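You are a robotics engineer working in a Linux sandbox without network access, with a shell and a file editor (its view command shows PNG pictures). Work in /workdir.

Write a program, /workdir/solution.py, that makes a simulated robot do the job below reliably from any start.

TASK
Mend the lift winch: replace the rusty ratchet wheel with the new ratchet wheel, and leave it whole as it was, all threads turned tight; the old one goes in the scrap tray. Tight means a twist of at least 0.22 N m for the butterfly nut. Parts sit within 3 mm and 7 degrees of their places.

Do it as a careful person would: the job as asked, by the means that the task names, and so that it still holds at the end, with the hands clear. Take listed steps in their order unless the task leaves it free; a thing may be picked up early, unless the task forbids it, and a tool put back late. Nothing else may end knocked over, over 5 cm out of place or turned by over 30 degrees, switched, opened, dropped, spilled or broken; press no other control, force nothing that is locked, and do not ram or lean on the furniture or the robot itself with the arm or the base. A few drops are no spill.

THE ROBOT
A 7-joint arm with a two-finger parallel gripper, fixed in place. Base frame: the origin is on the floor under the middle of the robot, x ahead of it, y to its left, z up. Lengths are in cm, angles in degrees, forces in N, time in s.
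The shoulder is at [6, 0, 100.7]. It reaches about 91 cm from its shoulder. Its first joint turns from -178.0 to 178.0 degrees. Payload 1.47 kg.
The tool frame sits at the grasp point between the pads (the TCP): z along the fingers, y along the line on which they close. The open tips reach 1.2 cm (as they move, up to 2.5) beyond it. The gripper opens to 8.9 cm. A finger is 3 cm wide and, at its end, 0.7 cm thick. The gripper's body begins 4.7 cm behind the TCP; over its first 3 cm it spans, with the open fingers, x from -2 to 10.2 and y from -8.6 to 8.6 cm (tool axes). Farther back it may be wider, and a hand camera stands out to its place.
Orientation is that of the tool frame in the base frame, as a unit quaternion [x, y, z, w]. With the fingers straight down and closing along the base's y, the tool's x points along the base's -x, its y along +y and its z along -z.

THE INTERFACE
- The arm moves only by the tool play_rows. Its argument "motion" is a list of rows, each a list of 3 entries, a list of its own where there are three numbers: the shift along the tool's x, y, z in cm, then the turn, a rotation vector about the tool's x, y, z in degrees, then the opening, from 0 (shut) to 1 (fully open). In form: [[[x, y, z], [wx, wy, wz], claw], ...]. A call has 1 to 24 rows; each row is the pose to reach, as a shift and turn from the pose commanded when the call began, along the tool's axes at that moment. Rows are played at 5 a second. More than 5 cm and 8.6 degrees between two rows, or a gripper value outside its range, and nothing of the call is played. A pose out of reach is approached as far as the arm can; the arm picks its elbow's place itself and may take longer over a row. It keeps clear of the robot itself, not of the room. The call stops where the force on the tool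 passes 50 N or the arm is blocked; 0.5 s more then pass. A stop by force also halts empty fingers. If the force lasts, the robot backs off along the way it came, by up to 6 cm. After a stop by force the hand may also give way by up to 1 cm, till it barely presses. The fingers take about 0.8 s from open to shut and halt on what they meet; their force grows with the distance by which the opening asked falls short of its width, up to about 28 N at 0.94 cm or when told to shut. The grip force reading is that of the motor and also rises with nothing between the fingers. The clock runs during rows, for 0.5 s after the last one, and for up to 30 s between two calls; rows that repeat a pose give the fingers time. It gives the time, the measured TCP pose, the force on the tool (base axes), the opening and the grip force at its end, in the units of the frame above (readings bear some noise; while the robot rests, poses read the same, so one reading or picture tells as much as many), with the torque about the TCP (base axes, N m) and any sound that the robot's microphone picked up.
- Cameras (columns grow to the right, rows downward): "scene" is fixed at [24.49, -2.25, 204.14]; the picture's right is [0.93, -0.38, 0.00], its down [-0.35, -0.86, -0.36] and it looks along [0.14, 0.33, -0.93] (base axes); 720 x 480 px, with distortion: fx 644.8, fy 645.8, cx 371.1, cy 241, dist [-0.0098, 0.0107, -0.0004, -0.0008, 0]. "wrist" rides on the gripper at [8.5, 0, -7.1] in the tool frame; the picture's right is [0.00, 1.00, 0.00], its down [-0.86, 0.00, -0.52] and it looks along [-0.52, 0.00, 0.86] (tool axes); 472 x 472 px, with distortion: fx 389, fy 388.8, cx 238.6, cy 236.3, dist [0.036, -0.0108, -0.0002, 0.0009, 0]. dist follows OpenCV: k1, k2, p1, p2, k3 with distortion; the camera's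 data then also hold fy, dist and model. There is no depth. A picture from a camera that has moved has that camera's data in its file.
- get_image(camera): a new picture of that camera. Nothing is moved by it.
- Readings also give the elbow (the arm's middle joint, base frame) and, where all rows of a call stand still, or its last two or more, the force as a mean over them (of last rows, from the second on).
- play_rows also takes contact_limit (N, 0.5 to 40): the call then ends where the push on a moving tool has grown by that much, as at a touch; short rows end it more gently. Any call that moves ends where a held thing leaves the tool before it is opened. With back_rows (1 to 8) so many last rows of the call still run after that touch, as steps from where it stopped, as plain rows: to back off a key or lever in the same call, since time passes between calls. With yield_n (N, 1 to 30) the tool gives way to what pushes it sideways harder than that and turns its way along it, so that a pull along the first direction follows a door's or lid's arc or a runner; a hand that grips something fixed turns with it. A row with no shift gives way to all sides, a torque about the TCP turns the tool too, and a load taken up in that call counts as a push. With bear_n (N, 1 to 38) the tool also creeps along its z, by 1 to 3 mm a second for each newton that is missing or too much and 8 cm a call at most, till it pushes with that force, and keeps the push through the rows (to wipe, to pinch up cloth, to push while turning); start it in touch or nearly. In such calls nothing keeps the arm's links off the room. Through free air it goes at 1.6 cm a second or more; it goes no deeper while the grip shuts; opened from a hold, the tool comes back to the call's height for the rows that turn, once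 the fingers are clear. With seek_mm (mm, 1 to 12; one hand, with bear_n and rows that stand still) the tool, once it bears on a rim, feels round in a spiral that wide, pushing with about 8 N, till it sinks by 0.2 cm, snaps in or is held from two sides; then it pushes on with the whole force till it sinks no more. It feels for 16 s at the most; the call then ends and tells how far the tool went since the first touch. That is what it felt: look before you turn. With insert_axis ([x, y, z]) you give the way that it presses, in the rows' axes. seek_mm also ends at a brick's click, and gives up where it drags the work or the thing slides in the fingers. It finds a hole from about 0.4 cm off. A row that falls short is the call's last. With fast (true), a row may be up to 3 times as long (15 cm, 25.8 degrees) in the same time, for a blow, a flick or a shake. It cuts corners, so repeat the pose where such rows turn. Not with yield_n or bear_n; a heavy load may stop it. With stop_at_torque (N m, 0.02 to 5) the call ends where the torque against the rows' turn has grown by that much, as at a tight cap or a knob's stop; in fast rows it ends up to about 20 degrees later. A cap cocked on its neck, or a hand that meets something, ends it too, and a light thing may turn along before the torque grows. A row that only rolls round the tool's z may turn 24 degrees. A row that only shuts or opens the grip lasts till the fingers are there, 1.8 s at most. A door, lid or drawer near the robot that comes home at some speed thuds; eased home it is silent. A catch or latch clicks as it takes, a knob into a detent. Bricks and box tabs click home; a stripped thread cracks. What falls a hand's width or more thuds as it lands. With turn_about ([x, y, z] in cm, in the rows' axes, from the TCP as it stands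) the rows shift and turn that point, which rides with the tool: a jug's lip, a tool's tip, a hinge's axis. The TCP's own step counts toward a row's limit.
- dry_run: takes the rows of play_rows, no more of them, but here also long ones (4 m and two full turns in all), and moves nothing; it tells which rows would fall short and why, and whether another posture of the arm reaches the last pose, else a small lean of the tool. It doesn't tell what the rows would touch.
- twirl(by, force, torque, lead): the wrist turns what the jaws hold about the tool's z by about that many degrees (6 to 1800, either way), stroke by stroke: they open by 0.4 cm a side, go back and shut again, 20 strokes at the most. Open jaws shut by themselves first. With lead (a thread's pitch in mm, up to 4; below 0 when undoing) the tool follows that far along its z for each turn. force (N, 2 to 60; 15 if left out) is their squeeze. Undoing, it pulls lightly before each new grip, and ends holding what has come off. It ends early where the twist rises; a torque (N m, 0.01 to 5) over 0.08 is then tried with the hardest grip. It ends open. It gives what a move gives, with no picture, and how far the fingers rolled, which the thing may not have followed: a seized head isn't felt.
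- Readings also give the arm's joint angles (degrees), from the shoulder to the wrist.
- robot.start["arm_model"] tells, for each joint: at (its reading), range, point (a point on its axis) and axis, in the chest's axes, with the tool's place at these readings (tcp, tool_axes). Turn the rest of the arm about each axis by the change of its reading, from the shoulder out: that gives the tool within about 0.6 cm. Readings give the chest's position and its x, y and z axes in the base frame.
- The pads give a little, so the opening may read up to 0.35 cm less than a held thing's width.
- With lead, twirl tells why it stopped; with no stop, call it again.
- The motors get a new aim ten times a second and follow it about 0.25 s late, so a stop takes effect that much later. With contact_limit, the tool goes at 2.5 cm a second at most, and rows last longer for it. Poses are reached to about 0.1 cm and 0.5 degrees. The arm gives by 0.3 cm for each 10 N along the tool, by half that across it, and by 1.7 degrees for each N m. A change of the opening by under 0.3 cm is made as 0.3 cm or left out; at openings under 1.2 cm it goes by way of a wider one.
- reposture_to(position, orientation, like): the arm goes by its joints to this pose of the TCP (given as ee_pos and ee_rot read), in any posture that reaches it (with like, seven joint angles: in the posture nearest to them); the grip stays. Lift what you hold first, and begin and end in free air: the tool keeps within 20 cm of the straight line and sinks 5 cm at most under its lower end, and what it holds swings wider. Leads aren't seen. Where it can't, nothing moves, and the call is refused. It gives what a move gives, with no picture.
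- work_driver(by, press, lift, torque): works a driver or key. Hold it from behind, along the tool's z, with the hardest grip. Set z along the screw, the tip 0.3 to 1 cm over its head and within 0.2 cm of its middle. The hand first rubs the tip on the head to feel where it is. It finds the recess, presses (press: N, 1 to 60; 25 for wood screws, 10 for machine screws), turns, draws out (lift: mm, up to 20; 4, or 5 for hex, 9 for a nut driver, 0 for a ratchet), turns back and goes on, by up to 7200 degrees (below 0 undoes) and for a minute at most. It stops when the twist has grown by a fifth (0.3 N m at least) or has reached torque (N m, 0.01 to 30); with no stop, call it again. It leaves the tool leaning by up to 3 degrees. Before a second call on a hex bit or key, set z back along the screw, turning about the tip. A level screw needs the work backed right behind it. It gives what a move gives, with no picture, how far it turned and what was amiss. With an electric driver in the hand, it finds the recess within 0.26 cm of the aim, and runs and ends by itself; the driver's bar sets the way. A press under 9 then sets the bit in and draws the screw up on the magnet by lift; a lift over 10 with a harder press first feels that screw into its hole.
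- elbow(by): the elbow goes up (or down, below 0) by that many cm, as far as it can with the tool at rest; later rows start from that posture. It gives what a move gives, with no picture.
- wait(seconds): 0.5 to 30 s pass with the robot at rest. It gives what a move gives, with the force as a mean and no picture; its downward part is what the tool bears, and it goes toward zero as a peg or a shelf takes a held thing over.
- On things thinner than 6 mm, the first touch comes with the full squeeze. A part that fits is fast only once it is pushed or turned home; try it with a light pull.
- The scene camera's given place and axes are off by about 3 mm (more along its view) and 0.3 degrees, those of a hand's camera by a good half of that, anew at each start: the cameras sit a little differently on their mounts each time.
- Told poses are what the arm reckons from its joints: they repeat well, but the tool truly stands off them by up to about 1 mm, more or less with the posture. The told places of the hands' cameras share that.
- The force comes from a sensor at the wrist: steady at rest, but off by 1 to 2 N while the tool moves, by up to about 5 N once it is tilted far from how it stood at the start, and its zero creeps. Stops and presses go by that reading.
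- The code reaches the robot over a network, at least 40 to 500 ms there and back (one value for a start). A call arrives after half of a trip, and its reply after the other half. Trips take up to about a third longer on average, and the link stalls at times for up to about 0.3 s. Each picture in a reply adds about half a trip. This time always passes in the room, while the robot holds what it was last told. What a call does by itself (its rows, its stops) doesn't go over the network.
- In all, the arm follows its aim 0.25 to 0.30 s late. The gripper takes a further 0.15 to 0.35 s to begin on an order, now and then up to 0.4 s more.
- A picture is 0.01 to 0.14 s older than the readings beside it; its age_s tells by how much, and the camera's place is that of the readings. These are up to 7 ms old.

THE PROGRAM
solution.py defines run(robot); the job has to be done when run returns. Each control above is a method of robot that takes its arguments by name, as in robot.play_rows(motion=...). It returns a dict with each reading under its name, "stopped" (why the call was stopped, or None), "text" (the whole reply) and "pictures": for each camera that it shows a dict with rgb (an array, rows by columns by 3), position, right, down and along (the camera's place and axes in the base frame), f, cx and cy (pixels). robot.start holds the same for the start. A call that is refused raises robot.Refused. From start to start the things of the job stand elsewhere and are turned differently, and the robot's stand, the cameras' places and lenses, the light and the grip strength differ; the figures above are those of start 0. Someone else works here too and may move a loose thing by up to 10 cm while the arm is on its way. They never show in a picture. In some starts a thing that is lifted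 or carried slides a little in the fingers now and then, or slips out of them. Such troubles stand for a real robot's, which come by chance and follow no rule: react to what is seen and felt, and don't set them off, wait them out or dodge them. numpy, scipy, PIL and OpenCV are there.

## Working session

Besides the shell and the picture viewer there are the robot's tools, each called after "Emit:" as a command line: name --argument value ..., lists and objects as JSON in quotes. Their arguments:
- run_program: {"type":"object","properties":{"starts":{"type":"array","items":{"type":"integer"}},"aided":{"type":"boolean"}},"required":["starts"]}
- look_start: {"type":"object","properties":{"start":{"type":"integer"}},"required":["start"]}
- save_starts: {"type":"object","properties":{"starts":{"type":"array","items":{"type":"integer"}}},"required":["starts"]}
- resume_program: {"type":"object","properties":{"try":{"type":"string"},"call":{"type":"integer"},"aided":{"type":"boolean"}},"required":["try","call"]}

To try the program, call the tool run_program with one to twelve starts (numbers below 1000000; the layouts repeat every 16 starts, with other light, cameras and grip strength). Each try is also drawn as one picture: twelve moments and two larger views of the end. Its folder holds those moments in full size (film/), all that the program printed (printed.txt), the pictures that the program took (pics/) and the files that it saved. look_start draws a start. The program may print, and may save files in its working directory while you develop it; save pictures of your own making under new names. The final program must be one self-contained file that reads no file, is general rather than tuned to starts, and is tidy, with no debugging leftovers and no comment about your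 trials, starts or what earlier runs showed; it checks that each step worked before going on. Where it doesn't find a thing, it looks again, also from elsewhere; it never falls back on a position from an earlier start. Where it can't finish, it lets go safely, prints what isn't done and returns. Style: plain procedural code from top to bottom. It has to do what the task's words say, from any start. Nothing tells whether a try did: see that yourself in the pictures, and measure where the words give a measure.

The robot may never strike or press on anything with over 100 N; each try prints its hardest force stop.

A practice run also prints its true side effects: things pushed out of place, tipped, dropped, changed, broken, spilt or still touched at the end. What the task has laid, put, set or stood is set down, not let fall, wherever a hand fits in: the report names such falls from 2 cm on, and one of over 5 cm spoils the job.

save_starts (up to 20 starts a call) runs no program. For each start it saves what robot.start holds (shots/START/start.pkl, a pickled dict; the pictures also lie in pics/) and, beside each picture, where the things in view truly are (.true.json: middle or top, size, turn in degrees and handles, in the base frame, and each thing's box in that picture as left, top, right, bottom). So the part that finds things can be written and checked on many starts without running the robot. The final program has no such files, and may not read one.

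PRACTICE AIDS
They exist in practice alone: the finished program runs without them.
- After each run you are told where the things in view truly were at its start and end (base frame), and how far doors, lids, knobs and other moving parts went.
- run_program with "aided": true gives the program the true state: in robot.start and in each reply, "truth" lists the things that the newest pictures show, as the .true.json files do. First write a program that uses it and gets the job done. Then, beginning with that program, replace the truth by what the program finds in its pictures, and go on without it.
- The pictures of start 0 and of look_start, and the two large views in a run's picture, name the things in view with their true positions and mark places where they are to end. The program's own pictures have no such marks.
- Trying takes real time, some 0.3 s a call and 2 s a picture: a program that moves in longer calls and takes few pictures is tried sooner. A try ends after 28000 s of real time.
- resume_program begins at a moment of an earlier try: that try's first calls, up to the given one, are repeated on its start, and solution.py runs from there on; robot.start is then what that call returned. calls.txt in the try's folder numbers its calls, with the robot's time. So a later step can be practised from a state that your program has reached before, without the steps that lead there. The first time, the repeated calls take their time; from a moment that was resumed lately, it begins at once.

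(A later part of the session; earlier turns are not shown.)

View /workdir/dev/v.png

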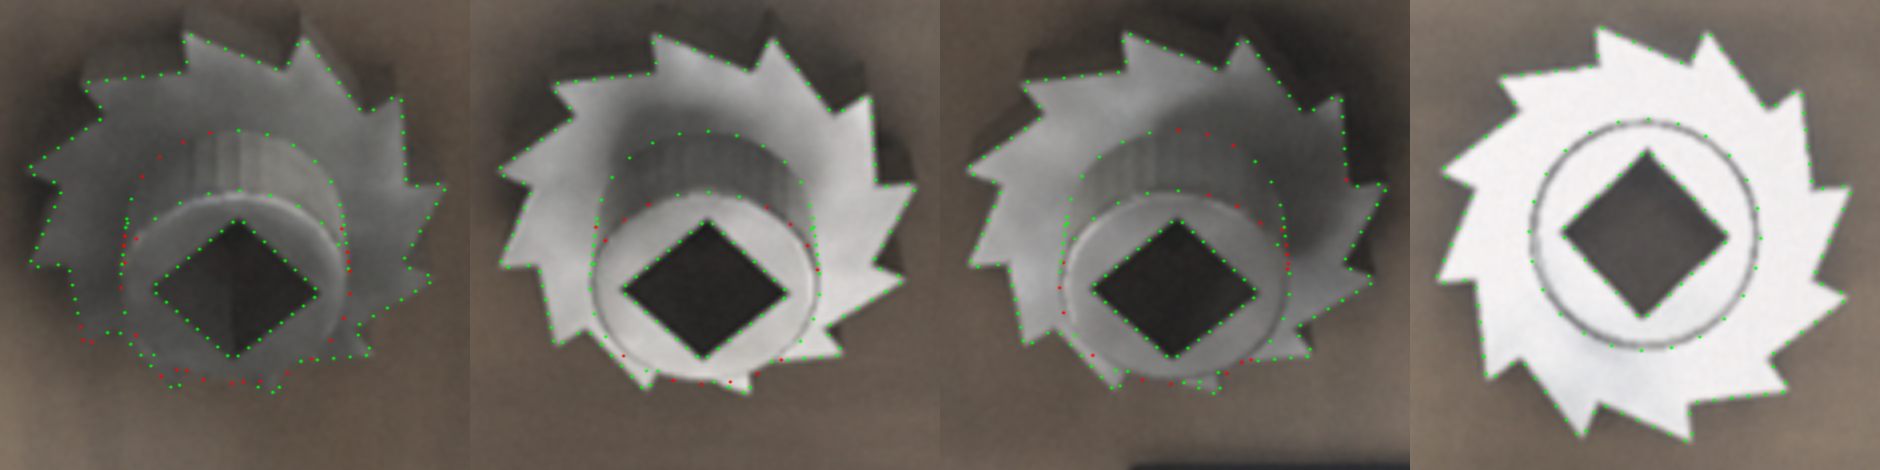

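```bash
cd /workdir; ls; ls dev runs; cat dev/core.py
```

```text
dev
pics
runs
shots
solution.py
start0
dev:
core.py
dbg.py
e1.py
e2.py
e3.py
fix0.pkl
lib.py
mont.py
scenes0.png
scenes1.png
scenes2.png
scenes3.png
t1.py
t2.py
t3.py
t4.py
tools.py
v.png
v2.png
v3.png

runs:
002_start0
003_start0
004_start0
005_start0
006_start0
import cv2
import numpy as np
from scipy.spatial.transform import Rotation

X, Y, Z = np.eye(3)


# ---------------------------------------------------------------- poses
# A pose is a 4 x 4 matrix; lengths are in cm and angles in degrees.

def spin(vector):
    return Rotation.from_rotvec(np.asarray(vector, float), degrees=True).as_matrix()


def pose(place=(0, 0, 0), yaw=0.0, pitch=0.0, roll=0.0):
    out = np.eye(4)
    out[:3, :3] = spin(yaw * Z) @ spin(pitch * Y) @ spin(roll * X)
    out[:3, 3] = place
    return out


def inv(frame):
    return np.linalg.inv(frame)


def at(frame, points):
    return np.asarray(points, float) @ frame[:3, :3].T + frame[:3, 3]


def nudged(frame, step):
    """The pose shifted by step[:3] and turned about its own origin by step[3:] (outer axes)."""
    out = frame.copy()
    out[:3, :3] = spin(step[3:]) @ frame[:3, :3]
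    out[:3, 3] += step[:3]
    return out


def yaw_of(frame):
    return np.degrees(np.arctan2(frame[1, 0], frame[0, 0]))


def lean_of(frame):
    return np.degrees(np.arccos(np.clip(frame[2, 2], -1, 1)))


def wrap(angle, period=360.0):
    return (angle + period / 2) % period - period / 2


# ---------------------------------------------------------------- shapes
# A shape has edge points with their directions, convex solids that hide things, and round posts
# whose outlines depend on the view.

def join(*shapes):
    return {'points': np.vstack([s['points'] for s in shapes]),
            'along': np.vstack([s['along'] for s in shapes]),
            'solids': [x for s in shapes for x in s['solids']],
            'posts': [x for s in shapes for x in s['posts']]}


def wire(corners, step=0.25, closed=True):
    corners = np.asarray(corners, float)
    points, along = [np.zeros((0, 3))], [np.zeros((0, 3))]
    for a, b in zip(corners if closed else corners[:-1], np.roll(corners, -1, axis=0)):
        length = np.linalg.norm(b - a)
        n = max(1, round(length / step))
        points.append(a + np.outer((np.arange(n) + 0.5) / n, b - a))
        along.append(np.tile((b - a) / length, (n, 1)))
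    return {'points': np.vstack(points), 'along': np.vstack(along), 'solids': [], 'posts': []}


def level(outline, z):
    return np.column_stack([outline, np.full(len(outline), z)])


def oblong(x0, x1, y0, y1):
    return np.array([[x0, y0], [x1, y0], [x1, y1], [x0, y1]], float)


def circle(x, y, radius, n=24):
    angle = (np.arange(n) + 0.5) * 2 * np.pi / n
    return np.column_stack([x + radius * np.cos(angle), y + radius * np.sin(angle)])


def solid(outline, z0, z1):
    """A convex upright prism (outline anticlockwise) that only hides; it adds no edges."""
    side = np.roll(outline, -1, axis=0) - outline
    normals = np.column_stack([side[:, 1], -side[:, 0]]) / np.linalg.norm(side, axis=1)[:, None]
    planes = np.vstack([np.column_stack([level(normals, 0), -np.sum(normals * outline, axis=1)]),
                        [0, 0, 1, -z1], [0, 0, -1, z0]])
    return dict(wire([]), solids=[planes])


def prism(outline, z0, z1, step=0.25):
    return join(solid(outline, z0, z1), wire(level(outline, z1), step), wire(level(outline, z0), step))


def post(x, y, radius, z0, z1, n=24, foot=True):
    outline = circle(x, y, radius, n)
    rims = [wire(level(outline, z), 9) for z in ([z0, z1] if foot else [z1])]
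    sides = dict(wire([]), posts=[(np.array([x, y, z0], float), np.array([x, y, z1], float), radius)])
    return join(solid(outline, z0, z1), sides, *rims)


def moved(shape, frame):
    return {'points': at(frame, shape['points']), 'along': shape['along'] @ frame[:3, :3].T,
            'solids': [planes @ inv(frame) for planes in shape['solids']],
            'posts': [(at(frame, a), at(frame, b), radius) for a, b, radius in shape['posts']]}


def hidden(points, eye, solids, skin=0.04):
    out = np.zeros(len(points), bool)
    for planes in solids:
        height = points @ planes[:, :3].T + planes[:, 3] + skin
        rate = (eye - points) @ planes[:, :3].T
        cross = -height / np.where(np.abs(rate) < 1e-9, 1e-9, rate)
        enter = np.where(rate <= -1e-9, cross, 0).max(axis=1)
        leave = np.where(rate > -1e-9, cross, 1).min(axis=1)
        out |= np.maximum(enter, 0) < np.minimum(leave, 1)
    return out


def fingers(opening):
    """The gripper in the tool frame, a little oversize, as something that hides."""
    half, tip = opening / 2, tip_depth(opening)
    parts = []
    for side in (-1, 1):
        for width, thick, z0, z1 in ((1.62, 0.85, tip - 2.0, tip + 0.12), (1.7, 1.5, tip - 4.2, tip - 1.55),
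                                     (2.0, 2.6, tip - 9.0, tip - 3.5)):
            y0, y1 = sorted([side * (half - 0.1), side * (half + thick)])
            parts.append(solid(oblong(-width, width, y0, y1), z0, z1))
    return join(*parts)


def tip_depth(opening):
    """How far the finger tips reach beyond the TCP."""
    return float(np.interp(opening, [0, 0.8, 1.8, 2.7, 3.6, 4.4, 5.3, 7.1, 8.9],
                           [2.45, 2.5, 2.52, 2.51, 2.45, 2.38, 2.25, 1.85, 1.24]))


# ---------------------------------------------------------------- pictures

def make_view(picture, fix=np.eye(4), screen=()):
    camera = pose(picture['position'])
    axes = np.column_stack([picture['right'], picture['down'], picture['along']])
    camera[:3, :3] = Rotation.from_matrix(axes).as_matrix()
    rgb = np.asarray(picture['rgb'], np.float32)
    return {'told': camera, 'camera': camera @ fix, 'screen': list(screen),
            'focal': np.array([picture['f'], picture.get('fy', picture['f'])]),
            'centre': np.array([picture['cx'], picture['cy']]),
            'dist': np.array(picture.get('dist', np.zeros(5)), float),
            'rgb': cv2.GaussianBlur(rgb, (0, 0), 0.8)}


def project(view, points, camera=None):
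    local = at(inv(view['camera'] if camera is None else camera), points)
    depth = np.maximum(local[..., 2], 0.5)
    x, y = np.clip(local[..., 0] / depth, -1.5, 1.5), np.clip(local[..., 1] / depth, -1.5, 1.5)
    k1, k2, p1, p2, k3 = view['dist']
    r2 = x * x + y * y
    gain = 1 + r2 * (k1 + r2 * (k2 + r2 * k3))
    bent = np.stack([x * gain + 2 * p1 * x * y + p2 * (r2 + 2 * x * x),
                     y * gain + p1 * (r2 + 2 * y * y) + 2 * p2 * x * y], axis=-1)
    return bent * view['focal'] + view['centre']


def on_level(view, pixel, z):
    """The point at height z that a pixel shows."""
    flat = (np.asarray(pixel, float) - view['centre']) / view['focal']
    flat = cv2.undistortPoints(flat.reshape(1, 1, 2), np.eye(3), view['dist']).ravel()
    way = view['camera'][:3, :3] @ np.append(flat, 1)
    eye = view['camera'][:3, 3]
    return eye + way * (z - eye[2]) / min(way[2], -1e-3)


def in_frame(view, pixels, margin=3):
    rows, columns = view['rgb'].shape[:2]
    return np.all((pixels > margin) & (pixels < np.array([columns, rows]) - 1 - margin), axis=-1)


def sample(image, pixels):
    pixels = np.asarray(pixels, np.float32)
    return cv2.remap(image, pixels[..., 0], pixels[..., 1], cv2.INTER_LINEAR, borderMode=cv2.BORDER_REPLICATE)


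def edges_in_view(view, shape, frame, cover=()):
    """The shape's edge points that the view can show: own coordinates, pixels and pixel normals."""
    eye = at(inv(frame), view['camera'][:3, 3])
    points, along = [shape['points']], [shape['along']]
    for a, b, radius in shape['posts']:
        axis = (b - a) / np.linalg.norm(b - a)
        out = eye - a - axis * (axis @ (eye - a))
        far = np.linalg.norm(out)
        if far > 2 * radius:
            out, near = out / far, radius / far
            for side in (-1, 1):
                offset = radius * (near * out + side * np.sqrt(1 - near ** 2) * np.cross(axis, out))
                line = wire([a + offset, b + offset], 0.2, closed=False)
                points.append(line['points'])
                along.append(line['along'])
    points, along = np.vstack(points), np.vstack(along)
    world = at(frame, points)
    pixels = project(view, world)
    tangent = project(view, at(frame, points + 0.05 * along)) - pixels
    length = np.linalg.norm(tangent, axis=1)
    keep = in_frame(view, pixels) & (length > 0.3 * np.median(length))
    keep[keep] = ~hidden(points[keep], eye, shape['solids'])
    keep[keep] = ~hidden(world[keep], view['camera'][:3, 3], view['screen'] + list(cover))
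    tangent = tangent[keep] / length[keep, None]
    return points[keep], pixels[keep], np.column_stack([-tangent[:, 1], tangent[:, 0]])


def match_edges(view, pixels, normals, reach):
    """For each expected edge point: how far along its normal the picture's edge lies, and its strength."""
    offsets = np.arange(-reach - 1.5, reach + 1.51, 0.5)
    tangent = np.column_stack([normals[:, 1], -normals[:, 0]])
    profile = sum(sample(view['rgb'], pixels[:, None] + offsets[:, None] * normals[:, None] + k * tangent[:, None])
                  for k in (-1.2, 0, 1.2)) / 3
    slope = np.linalg.norm(profile[:, 2:] - profile[:, :-2], axis=2)
    slope /= 0.6 + profile.mean(axis=(1, 2))[:, None] / 250
    before, middle, after = slope[:, :-2], slope[:, 1:-1], slope[:, 2:]
    offsets = offsets[2:-2]
    worth = np.sqrt(middle) * ((middle >= before) & (middle > after)) * np.exp(-(offsets / reach) ** 2)
    rows, best = np.arange(len(pixels)), worth.argmax(axis=1)
    a, b, c = before[rows, best], middle[rows, best], after[rows, best]
    shift = offsets[best] + 0.25 * np.clip((c - a) / np.maximum(2 * b - a - c, 1e-6), -1, 1)
    return shift, np.where(worth[rows, best] > 0, np.clip((b - 2.0) / 6.0, 0, 1), 0)


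def fit(views, shape, frame, slack, reaches=(6, 4, 2.5, 1.5), cover=(), camera_slack=None):
    """Pulls a shape's pose onto the edges in the views.

    slack says how far each of the pose's six values may be off (0 holds it). With camera_slack the
    camera's place on its mount is fitted too, and the views are updated. Gives the pose and the share
    of the visible edge points that lie on an edge of the picture."""
    slack = np.concatenate([slack, np.zeros(6) if camera_slack is None else camera_slack]).astype(float)
    free = np.flatnonzero(slack)
    cameras = [view['camera'] for view in views]
    values = np.zeros(12)

    def misses(values, found):
        body, mount = nudged(frame, values[:6]), nudged(np.eye(4), values[6:])
        return np.concatenate([np.sum((project(views[k], at(body, points), cameras[k] @ mount) - goals) * normals, 1)
                               for k, points, goals, normals, _ in found])

    for reach in reaches:
        found = []
        for k, view in enumerate(views):
            points, pixels, normals = edges_in_view(view, shape, nudged(frame, values[:6]), cover)
            if len(points) >= 8:
                shift, strength = match_edges(view, pixels, normals, reach)
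                found.append((k, points, pixels + shift[:, None] * normals, normals, strength))
        if not found:
            return frame, 0.0
        strength = np.concatenate([f[4] for f in found])
        miss = misses(values, found)
        slopes = np.column_stack([(misses(values + 0.01 * np.eye(12)[i], found) - miss) / 0.01 for i in free])
        prior = np.diag((2.0 / slack[free]) ** 2)
        step = np.zeros(len(free))
        for width in np.geomspace(reach, max(0.2 * reach, 0.4), 8):
            weight = strength / (1 + ((miss + slopes @ step) / width) ** 2) ** 2
            step = -np.linalg.solve(slopes.T @ (weight[:, None] * slopes) + prior,
                                    slopes.T @ (weight * miss) + prior @ values[free])
        values[free] += step
        for view, camera in zip(views, cameras):
            view['camera'] = camera @ nudged(np.eye(4), values[6:])
    return nudged(frame, values[:6]), float(np.mean(strength * (np.abs(misses(values, found)) < 1.0)))
```

```bash
cd /workdir; cat dev/lib.py; cat dev/e3.py; cat dev/dbg.py; cat dev/tools.py
```

```text
import numpy as np, cv2, pickle, os, time
from scipy.spatial.transform import Rotation as Rot

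S = {}
Z = np.array([0, 0, 1.0])

def note(r):
    S['r'] = r
    return r

def pose():
    r = S['r']
    return np.array(r['ee_pos'], float), Rot.from_quat(r['ee_rot']).as_matrix()

def down(az, tilt=0.0):
    a = np.radians(az)
    x = np.array([np.cos(a), np.sin(a), 0]); z = np.array([0, 0, -1.0])
    R = np.column_stack([x, np.cross(z, x), z])
    return R @ Rot.from_euler('y', tilt, degrees=True).as_matrix()

def sync():
    S['p'], S['R'] = pose()
    R = S['R']
    j = S['r']['joint angles']
    az = np.degrees(np.arctan2(R[1, 1], R[0, 1])) + 90
    ref = S.get('az', j[0] + j[2] - j[6])
    S['az'] = az + 360 * round((ref - az) / 360)
    S['tilt'] = np.degrees(np.arcsin(R[2, 0]))

def begin(robot):
    note(robot.start)
    sync()
    S['g'] = min(1.0, robot.start['opening'] / 8.88)

def go(robot, p=None, az=None, tilt=None, g=None, step=4.5, astep=8.0, hold=0, **kw):
    p0, az0, t0 = S['p'], S['az'], S['tilt']
    p = p0 if p is None else np.array(p, float)
    az = az0 if az is None else az
    tilt = t0 if tilt is None else tilt
    g = S['g'] if g is None else g
    n = int(max(1, np.ceil(np.linalg.norm(p - p0) / step), np.ceil(np.hypot(az - az0, tilt - t0) / astep)))
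    way = [(p0 + (p - p0) * k / n, az0 + (az - az0) * k / n, t0 + (tilt - t0) * k / n) for k in range(1, n + 1)]
    way += [way[-1]] * hold
    while way:
        part, way = way[:24], way[24:]
        pc, Rc = S['p'], S['R']
        rows = [[(Rc.T @ (q - pc)).tolist(), Rot.from_matrix(Rc.T @ down(a, t)).as_rotvec(degrees=True).tolist(), float(g)] for q, a, t in part]
        r = note(robot.play_rows(motion=rows, **kw))
        S['g'] = g
        if r['stopped']:
            print('STOP', r['stopped'])
            sync()
            return r
        S['p'], S['az'], S['tilt'] = part[-1]
        S['R'] = down(S['az'], S['tilt'])
    return r

def snap(robot, name, cam='wrist'):
    r = robot.get_image(camera=cam); r['state'] = {k: v for k, v in S['r'].items() if k != 'pictures'}
    pickle.dump(r, open(f'{name}.pkl', 'wb'))
    cv2.imwrite(f'{name}.png', r['pictures'][cam]['rgb'][:, :, ::-1])
    return r

CAMP = np.array([8.5, 0, -7.1]); CAMA = np.array([-0.517, 0, 0.856])
def look_at(target, az, tilt, dist):
    R = down(az, tilt)
    return np.array(target) - R @ (CAMP + CAMA * dist)

def brief(r):
    return f"t={r['time']} p={r['ee_pos']} F={r['wrist_force']} T={r['torque']} op={r['opening']} gf={r['grip_force']} j={r['joint angles']}"

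def truth(r, name):
    return [t for t in r.get('truth', []) if t['name'] == name]

def tstr(r, name):
    return [(t.get('centre'), t['yaw'], t.get('tilt'), t.get('foot_top_z')) for t in truth(r, name)]

def grip(robot, width):
    return go(robot, g=width / 8.88)
TIP = 2.5

def lift_test(robot, d=1.0, lim=4):
    r = go(robot, S['p'] + d * Z, step=0.15, contact_limit=lim)
    return r

def unscrew(robot, C, yaw, name):
    h = 1.15 + TIP
    go(robot, C + (h + 2) * Z, yaw, g=0.2)
    for k in range(20):
        go(robot, C + h * Z, step=1)
        r = grip(robot, 0)
        if k == 0:
            r = go(robot, az=yaw + 30, astep=4); print('break', brief(r))
        h += 0.0625
        go(robot, C + h * Z)
        r = go(robot, az=yaw + 180, astep=23.9)
        if k >= 9:
            r = lift_test(robot); print(k, brief(r), tstr(r, 'butterfly nut'))
            if not r['stopped']:
                return
        go(robot, C + h * Z, g=0.2)
        go(robot, C + (h + 1.5) * Z)
        go(robot, az=yaw, astep=23.9)

def setdown(robot, P, hgt, az=None, tilt=None, width=2, top=18):
    p = S['p'].copy(); p[2] = 74 + top
    go(robot, p, step=2)
    go(robot, [P[0], P[1], 74 + top], az, tilt)
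    r = go(robot, [P[0], P[1], 74 + hgt + 0.7], hold=2); print('above', brief(r))
    r = go(robot, [P[0], P[1], 74 + hgt - 1], step=0.15, contact_limit=3); print('set', brief(r))
    grip(robot, width)
    go(robot, S['p'] + 6 * Z, step=2)

def survey(robot, T, yaw, name, views=((0, 0, 19), (90, 0, 19), (180, 0, 19), (90, 31, 20), (0, -25, 21))):
    for k, (az, tilt, d) in enumerate(views):
        go(robot, [T[0], T[1], 74 + 22], yaw + az, 0, g=1, astep=8)
        go(robot, look_at(T, yaw + az, tilt, d), tilt=tilt); r = snap(robot, f'{name}{k}')
    go(robot, [T[0], T[1], 74 + 22], tilt=0)
    print(name, [(t['name'], t.get('centre'), t['yaw'], t.get('tilt'), t.get('foot_top_z')) for t in r['truth']])
def run(robot):
    begin(robot)
    W = np.array([37.47, 40.30, 74.0]); yaw = -45
    u = np.array([np.cos(np.radians(yaw)), np.sin(np.radians(yaw)), 0]); v = np.array([-u[1], u[0], 0]); z = Z
    go(robot, W + 24*z, yaw + 180)
    go(robot, W + 20*z, yaw, g=0.2)
    snap(robot, 'a')
    unscrew(robot, W + 8.8*z, yaw, 'n1')
    go(robot, S['p'] + 3*z); snap(robot, 'nut_held')
    setdown(robot, W + 13*u - 8*v, 1.15 + TIP, yaw)
    survey(robot, W + 13*u - 8*v + z, yaw, 'nut', ((0, 0, 16), (90, 0, 16)))
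    survey(robot, W + 9*z, yaw, 'nonut', ((0, 0, 17), (90, 31, 17)))
    go(robot, W + 16*z, yaw, g=0.5)
    go(robot, W + (6.8 + TIP)*z, step=1)
    r = grip(robot, 0); r = go(robot, hold=3); print('crank', brief(r)); snap(robot, 'crank_grip')
    for k in range(5):
        r = go(robot, S['p'] + z, step=0.25, hold=3); print(brief(r), tstr(r, 'winch crank'))
    snap(robot, 'crank_held')
    setdown(robot, W - 18*u + 6*v, 0.7 + TIP, width=4.5)
    survey(robot, W - 21*u + 6*v + 2*z, yaw, 'crank', ((0, 0, 19), (90, 0, 21), (90, 31, 22)))
    survey(robot, W + 7*z + 2*u, yaw, 'nocrank')
    unscrew(robot, W + 4.6*u + 5.9*z, yaw, 'n2')
    setdown(robot, W + 13*u + 0*v, 1.15 + TIP, yaw)
    survey(robot, W + 7*z + 2*u, yaw, 'nonut2', ((0, 0, 17), (90, 31, 17)))
    go(robot, W + 1.6*u + 16*z, yaw, g=0.8)
    go(robot, W + 1.6*u + (4.4 + 2.2)*z, step=1)
    r = grip(robot, 0); r = go(robot, hold=3); print('guard', brief(r)); snap(robot, 'guard_grip')
    for k in range(7):
        r = go(robot, S['p'] + z, step=0.25, hold=3); print(brief(r), tstr(r, 'ratchet guard'))
    snap(robot, 'guard_held')
    setdown(robot, W - 24*u - 5*v, 0.4 + 2.2, width=7.2)
    survey(robot, W - 24*u - 5*v + 2*z, yaw, 'guard', ((0, 0, 19), (90, 31, 20)))
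    survey(robot, W + 6*z + 1*u, yaw, 'noguard')
    go(robot, W + 16*z, yaw, g=0.45)
    go(robot, W + (5.0 + TIP)*z, step=1)
    r = grip(robot, 0); r = go(robot, hold=3); print('rusty', brief(r)); snap(robot, 'rusty_grip')
    for k in range(7):
        r = go(robot, S['p'] + z, step=0.25, hold=3); print(brief(r), tstr(r, 'rusty ratchet wheel'))
    snap(robot, 'rusty_held')
    setdown(robot, W + 24*u + 2*v, 1.4 + TIP, width=4)
    survey(robot, W + 24*u + 2*v + 2*z, yaw, 'tray', ((0, 0, 22),))
    survey(robot, W + 6*z + 1*u, yaw, 'bare')
    survey(robot, np.array([24.9, 45.4, 75.1]), yaw, 'new', ((0, 0, 17), (90, 0, 17), (180, 0, 17), (90, 31, 17)))
import pickle, cv2, numpy as np
from core import *
def getview(f, fix=np.eye(4)):
    d=pickle.load(open(f,'rb')); st=d['state']
    tool=pose(st['ee_pos']); tool[:3,:3]=Rotation.from_quat(st['ee_rot']).as_matrix()
    v=make_view(d['pictures']['wrist'],fix,moved(fingers(st['opening']),tool)['solids']); v['raw']=d['pictures']['wrist']['rgb']; v['tool']=tool; v['truth']=d.get('truth'); v['opening']=st['opening']
    return v
def draw(view, items, sc=2, crop=None, cover=()):
    im=cv2.resize(np.ascontiguousarray(view.get('raw',view['rgb']).astype(np.uint8)[:,:,::-1]),None,fx=sc,fy=sc,interpolation=cv2.INTER_CUBIC)
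    for shape,fr in items:
        pts,px,n=edges_in_view(view,shape,fr,cover)
        if len(px)==0: continue
        sh,s=match_edges(view,px,n,1.5)
        for p,a,b in zip(px,sh,s):
            q=(p+0.5)*sc-0.5
            cv2.circle(im,(int(round(q[0]*8)),int(round(q[1]*8))),8,(0,255,0) if abs(a)<0.7 and b>0.3 else (0,0,255),-1,cv2.LINE_AA,3)
    if crop is not None:
        c=(project(view,crop[0])+0.5)*sc; r=crop[1]
        im=cv2.getRectSubPix(im,(2*r,2*r),(float(round(c[0])),float(round(c[1]))))
    return im
def sheet(ims,cols,name='v.png'):
    H=max(i.shape[0] for i in ims); W=max(i.shape[1] for i in ims)
    ims=[cv2.copyMakeBorder(i,0,H-i.shape[0],0,W-i.shape[1],0) for i in ims]
    while len(ims)%cols: ims.append(ims[0]*0)
    cv2.imwrite(name,np.vstack([np.hstack(ims[i:i+cols]) for i in range(0,len(ims),cols)]))
def show(fr):
    return f"{np.round(fr[:3,3],3)} yaw {yaw_of(fr):.2f} lean {lean_of(fr):.2f}"
def fit_dims(items, p0, reaches=(4,2.5,1.5,1.5)):
    """items: (view, builder(params)->shape, frame). Fits the named parameters."""
    names=list(p0); x=np.array([p0[n] for n in names],float)
    for reach in reaches:
        A=[];b=[];w=[]
        for view,build,fr in items:
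            s0=build(dict(zip(names,x)))
            s0=dict(s0,posts=[])
            pts,px,n=edges_in_view(view,s0,fr)
            idx=[int(np.argmin(np.abs(s0['points']-p).sum(1))) for p in pts]
            sh,s=match_edges(view,px,n,reach)
            J=[]
            for i in range(len(x)):
                s1=build(dict(zip(names,x+1e-5*np.eye(len(x))[i])))
                J.append(np.sum((project(view,at(fr,s1['points'][idx]))-px)*n,1)/1e-5)
            A.append(np.array(J).T);b.append(sh);w.append(s)
        A=np.vstack(A);b=np.concatenate(b);w=np.concatenate(w); d=np.zeros(len(x))
        for width in np.geomspace(reach,0.5,8):
            ww=w/(1+((b-A@d)/width)**2)**2
            d=np.linalg.solve(A.T@(ww[:,None]*A)+np.eye(len(x))*20,A.T@(ww*b))
        x+=d
    return dict(zip(names,np.round(x,3).tolist()))
import numpy as np, cv2, pickle
def load(f, cam='wrist'):
    return pickle.load(open(f,'rb'))['pictures'][cam]
def project(pic, P):
    P=np.asarray(P,float); d=P-pic['position']
    zc=d@pic['along']; x=d@pic['right']/zc; y=d@pic['down']/zc
    k1,k2,p1,p2,k3=pic['dist']; r2=x*x+y*y; s=1+r2*(k1+r2*(k2+r2*k3))
    xd=x*s+2*p1*x*y+p2*(r2+2*x*x); yd=y*s+p1*(r2+2*y*y)+2*p2*x*y
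    return np.stack([pic['f']*xd+pic['cx'],pic['fy']*yd+pic['cy']],-1)
def plane(pic,O,a,b,ar,br,res=50,grid=True):
    A,B=np.meshgrid(np.arange(ar[0],ar[1],1/res),np.arange(br[1],br[0],-1/res))
    uv=project(pic,np.array(O)+A[...,None]*a+B[...,None]*b).astype(np.float32)
    im=cv2.remap(pic['rgb'][:,:,::-1],uv[...,0],uv[...,1],cv2.INTER_CUBIC)
    if grid:
        o=im.copy()
        for x in range(int(np.ceil(ar[0])),int(np.ceil(ar[1]))):
            c=int(round((x-ar[0])*res)); cv2.line(o,(c,0),(c,im.shape[0]),(0,255,0),1); cv2.putText(im,str(x),(c+2,12),0,0.4,(255,255,255),1)
        for y in range(int(np.ceil(br[0])),int(np.ceil(br[1]))):
            c=int(round((br[1]-y)*res)); cv2.line(o,(0,c),(im.shape[1],c),(0,255,0),1); cv2.putText(im,str(y),(2,c-2),0,0.4,(255,255,255),1)
        im=cv2.addWeighted(im,0.7,o,0.3,0)
    return im
def axes(yaw):
    u=np.array([np.cos(np.radians(yaw)),np.sin(np.radians(yaw)),0]); return u,np.array([-u[1],u[0],0]),np.array([0,0,1.])
```

```bash
cd /workdir; cat dev/t2.py; echo ------; cat dev/t3.py; echo ------; cat dev/t4.py; cat dev/mont.py
```

```text
from dbg import *
R='../runs/006_start0/'; R4='../runs/004_start0/'
fix,fr0=pickle.load(open('fix0.pkl','rb'))
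def base(p, spindle=True):
    s=[prism(oblong(-p['bu'],p['bu'],-p['bv'],p['bv']),0,p['bz']),
       prism(oblong(p['d0'],p['d1'],-p['dv'],p['dv']),p['dz']-p['dt'],p['dz']),
       solid(oblong(-5.8,6.0,-3.9,3.9),0.4,3.7),
       wire(level(oblong(-p['lu'],p['lu'],p['l0'],p['l1']),p['bz']))]
    if spindle: s+=[solid(oblong(-.6,.6,-.6,.6),4,8.5), wire(level(oblong(-p['ss'],p['ss'],-p['ss'],p['ss']),p['sz'])), post(0,0,p['tr'],8.5,p['tz'],12,False), post(p['su'],0,p['tr'],4,p['uz'],12,False)]
    for a in (-1,1):
        for b in (-1,1):
            s+= [wire(level(circle(a*p['wu'],b*p['wv'],p['wr']),p['wz']),9), solid(circle(a*p['wu'],b*p['wv'],0.8,8),0.4,1.15)]
    return join(*s)
def guard(p):
    return join(prism(oblong(p['g0'],p['g1'],-p['gv'],p['gv']),p['gz']-0.3,p['gz']), solid(oblong(-3,6.2,-2.9,2.9),4,5.7))
crank=join(solid(circle(0,0,1.5),5.9,8.8),solid(oblong(-11,0,-.9,.9),8.1,8.8),solid(circle(-9.5,0,1.3),8.5,13),solid(oblong(-1.9,1.9,-.9,.9),8.8,11),solid(oblong(2.7,6.5,-.9,.9),5.9,8))
p=dict(bu=8.5,bv=6,bz=0.4,d0=-6.2,d1=6.6,dv=4.15,dt=0.4,dz=4,lu=3.0,l0=-5.7,l1=-4.3,ss=0.5,sz=8.7,tr=0.31,tz=9.85,su=4.6,uz=6.93,wu=7.4,wv=4.8,wr=0.95,wz=0.6,g0=-3,g1=6.2,gv=2.9,gz=5.9)
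items=[(getview(R+f'bare{k}.pkl',fix),base) for k in range(5)]+[(getview(R+f'noguard{k}.pkl',fix),base) for k in range(5)]
items+=[(getview(R+f'nocrank{k}.pkl',fix),lambda p:join(base(p),guard(p))) for k in range(5)]
items+=[(getview(R4+f'w{k}.pkl',fix),lambda p:join(base(p,False),guard(p),crank)) for k in range(11)]
frs=[fr0]*len(items)
for it in range(4):
    out=[fit([v],b(p),f,[1,1,1,1,1,1],reaches=(4,2.5,1.5) if it==0 else (2,1.5)) for (v,b),f in zip(items,frs)]
    frs=[o[0] for o in out]
    p=fit_dims([(v,b,f) for (v,b),f in zip(items,frs)],p,(2,1.5)); print(p)
for o in out: print(show(o[0]),round(o[1],2))
sheet([draw(items[k][0],[(items[k][1](p),frs[k])],2)[:760] for k in (4,11,21,25)],2)
------
from dbg import *
R='../runs/006_start0/'; R4='../runs/004_start0/'
fix,fr0=pickle.load(open('fix0.pkl','rb'))
def wheel(p):
    a=np.radians(np.repeat(np.arange(12)*30.,2)+np.tile([p['a0'],p['a1']],12)); r=np.tile([p['ro'],p['ri']],12)
    o=np.column_stack([r*np.cos(a),r*np.sin(a)])
    return join(wire(level(o,p['t']),0.3),wire(level(o,0),0.3),solid(circle(0,0,2.05),0,p['t']),post(0,0,p['rh'],p['t'],p['h']),wire(level(oblong(-p['s'],p['s'],-p['s'],p['s']),p['h']),0.15))
def nut(p):
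    w=np.array([[p['x0'],p['z0']],[p['x1'],p['z1']],[p['x2'],p['z2']],[p['x3'],p['z3']],[p['x4'],p['z4']],[p['x5'],p['z5']]])
    wing=moved(prism(w,-p['w'],p['w'],0.2),pose(roll=90))
    return join(wing,moved(wing,pose(yaw=180)),post(0,0,p['r'],0,p['h']),wire(level(circle(0,0,p['rb'],12),p['h']),9))
def guard(p):
    s=[wire(level(oblong(p['g0'],p['g1'],-p['gv'],p['gv']),p['gz'])),solid(oblong(p['g0'],p['g1'],-p['gv'],p['gv']),p['gz']-p['gt'],p['gz'])]
    for k in (-1,1):
        y0,y1=sorted([k*p['gv'],k*(p['gv']-p['gt'])]); s+=[solid(oblong(p['g0'],p['g1'],y0,y1),0,p['gz']),wire([[p['g0'],k*p['gv'],p['gz']],[p['g0'],k*p['gv'],0],[p['g1'],k*p['gv'],0],[p['g1'],k*p['gv'],p['gz']]],closed=False)]
    s+=[wire(level(circle(0,0,p['r0']),p['gz']),9),wire(level(circle(p['su'],0,p['r1'],12),p['gz']),9)]
    return join(*s)
def crank(p):
    return join(post(0,0,p['r'],0,p['h']),wire(level(oblong(-p['s'],p['s'],-p['s'],p['s']),p['h']),0.2),prism(oblong(p['e'],-1.0,-p['w'],p['w']),p['a0'],p['a1']),
       post(p['hu'],0,p['hr'],p['a1']+1,p['hz']-1,foot=False) if 0 else solid(circle(p['hu'],0,1.15),p['a1'],p['hz']), wire(level(circle(p['hu'],0,p['ht']),p['hz']),9), wire(level(circle(p['hu'],0,p['hb']),p['a1']),9))
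def tray(p):
    return join(wire(level(oblong(-p['a'],p['a'],-p['b'],p['b']),p['h'])),wire(level(oblong(-p['a2'],p['a2'],-p['b2'],p['b2']),p['h'])))
def run(build,p,files,frs,slack,n=4,name=''):
    vs=[getview(f,fix) for f in files]
    if not isinstance(frs,list): frs=[frs]*len(vs)
    for it in range(n):
        out=[fit([v],build(p),f,slack,reaches=(5,2.5,1.5) if it==0 else (2,1.5)) for v,f in zip(vs,frs)]
        frs=[o[0] for o in out]
        p=fit_dims([(v,build,f) for v,f in zip(vs,frs)],p,(2.5,1.5))
    print(name,p)
    for o in out: print('   ',show(o[0]),round(o[1],2))
    return [(v,build(p),f) for v,f in zip(vs,frs)]
ims=[]
z=73.88
o=run(wheel,dict(a0=0,a1=2,ro=2.3,ri=1.9,t=0.9,rh=1.15,h=2.2,s=0.62),[R+f'new{k}.pkl' for k in range(4)],pose([24.9,45.4,z],178),[1,1,0,0,0,5],name='wheel')
ims+=[draw(v,[(s,f)],4,(at(f,[0,0,1]),235)) for v,s,f in o]
S=at(fr0,[0,0,8.8]);S[2]=z+8.8; G=at(fr0,[4.6,0,5.9]);G[2]=z+5.9
o=run(nut,dict(x0=0.75,z0=0.15,x1=1.85,z1=1.15,x2=1.85,z2=1.75,x3=1.6,z3=2.1,x4=1.1,z4=2.1,x5=0.6,z5=1.0,w=0.2,r=0.82,h=1.0,rb=0.42),[R+'nut0.pkl',R+'nut1.pkl']+[R4+f'w{k}.pkl' for k in (3,5,9,10)]+[R+'nocrank1.pkl',R+'nocrank4.pkl'],[pose([41.05,25.45,z],-45)]*2+[pose(G,-45)]*6,[1,1,0,0,0,5],name='nut')
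ims+=[draw(v,[(s,f)],4,(at(f,[0,0,1]),235)) for v,s,f in [o[k] for k in (0,1,5,6)]]
G=at(fr0,[0,0,4]);G[2]=z+4
o=run(guard,dict(g0=-3,g1=6.2,gv=2.9,gz=1.9,gt=0.3,r0=1.27,su=4.6,r1=0.48),[R+'guard0.pkl',R+'guard1.pkl',R+'guard_held.pkl'],[pose([17.05-1.13,53.7+1.13,z],-45)]*2+[pose([37.46,40.27,z+11],-45)],[1,1,0.3,0,0,5],name='guard')
ims+=[draw(v,[(s,f)],1.5,(at(f,[1.6,0,1]),235)) for v,s,f in o]
o=run(tray,dict(a=6.5,b=5,h=2.8,a2=6.2,b2=4.7),[R+'tray0.pkl'],pose([55.9,24.7,z],-45),[1,1,0,0,0,5],name='tray')
ims+=[draw(v,[(s,f)],1.5,(at(f,[0,0,1]),235)) for v,s,f in o]
C=at(fr0,[0,0,4]);C[2]=z+6.2
o=run(crank,dict(r=1.45,h=2.6,s=0.62,e=-10.6,w=0.85,a0=2.1,a1=2.55,hu=-9.4,hr=1.2,hz=6.6,ht=0.9,hb=1.0),[R+f'crank{k}.pkl' for k in range(3)]+[R4+f'w{k}.pkl' for k in (3,5,9,10)]+[R+'crank_held.pkl'],[pose([28.9,57.4,z+0.33],-45,-13)]*3+[pose(C,-45,-1)]*4+[pose(C+5*Z,-45,-2)],[1,1,0.1,1,1,5],name='crank')
ims+=[draw(v,[(s,f)],1.5,(at(f,[-4,0,3]),235)) for v,s,f in [o[k] for k in (0,1,6,7)]]
sheet(ims,4)
------
exec(open('t3.py').read().split("ims=[]")[0])
def wheel(p):
    a=np.radians(np.repeat(np.arange(12)*30.,2)+np.tile([p['a0'],p['a1']],12)); r=np.tile([p['ro'],p['ri']],12)
    o=np.column_stack([r*np.cos(a),r*np.sin(a)])
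    return join(wire(level(o,p['t']),0.2),post(0,0,p['rh'],p['t'],p['h']),wire(level(oblong(-p['s'],p['s'],-p['s'],p['s']),p['h']),0.15))
ims=[];z=73.9
o=run(wheel,dict(a0=0,a1=2,ro=2.45,ri=1.95,t=0.8,rh=1.17,h=2.2,s=0.625),[R+f'new{k}.pkl' for k in range(4)],pose([24.9,45.42,z],178.2),[1,1,0,0,0,0.1],name='wheel')
ims+=[draw(v,[(s,f)],4,(at(f,[0,0,1]),235)) for v,s,f in o]
sheet(ims,4)
import sys,cv2,numpy as np
out=sys.argv[1]; cols=int(sys.argv[2]); sc=float(sys.argv[3])
ims=[cv2.resize(cv2.imread(f),None,fx=sc,fy=sc,interpolation=cv2.INTER_CUBIC) for f in sys.argv[4:]]
for im,f in zip(ims,sys.argv[4:]): cv2.putText(im,'/'.join(f.split('/')[-2:]),(4,16),0,0.5,(0,255,0),1)
H=max(i.shape[0] for i in ims); Wd=max(i.shape[1] for i in ims)
ims=[cv2.copyMakeBorder(i,0,H-i.shape[0],0,Wd-i.shape[1],0) for i in ims]
while len(ims)%cols: ims.append(ims[0]*0)
cv2.imwrite(out,np.vstack([np.hstack(ims[i:i+cols]) for i in range(0,len(ims),cols)]))
```

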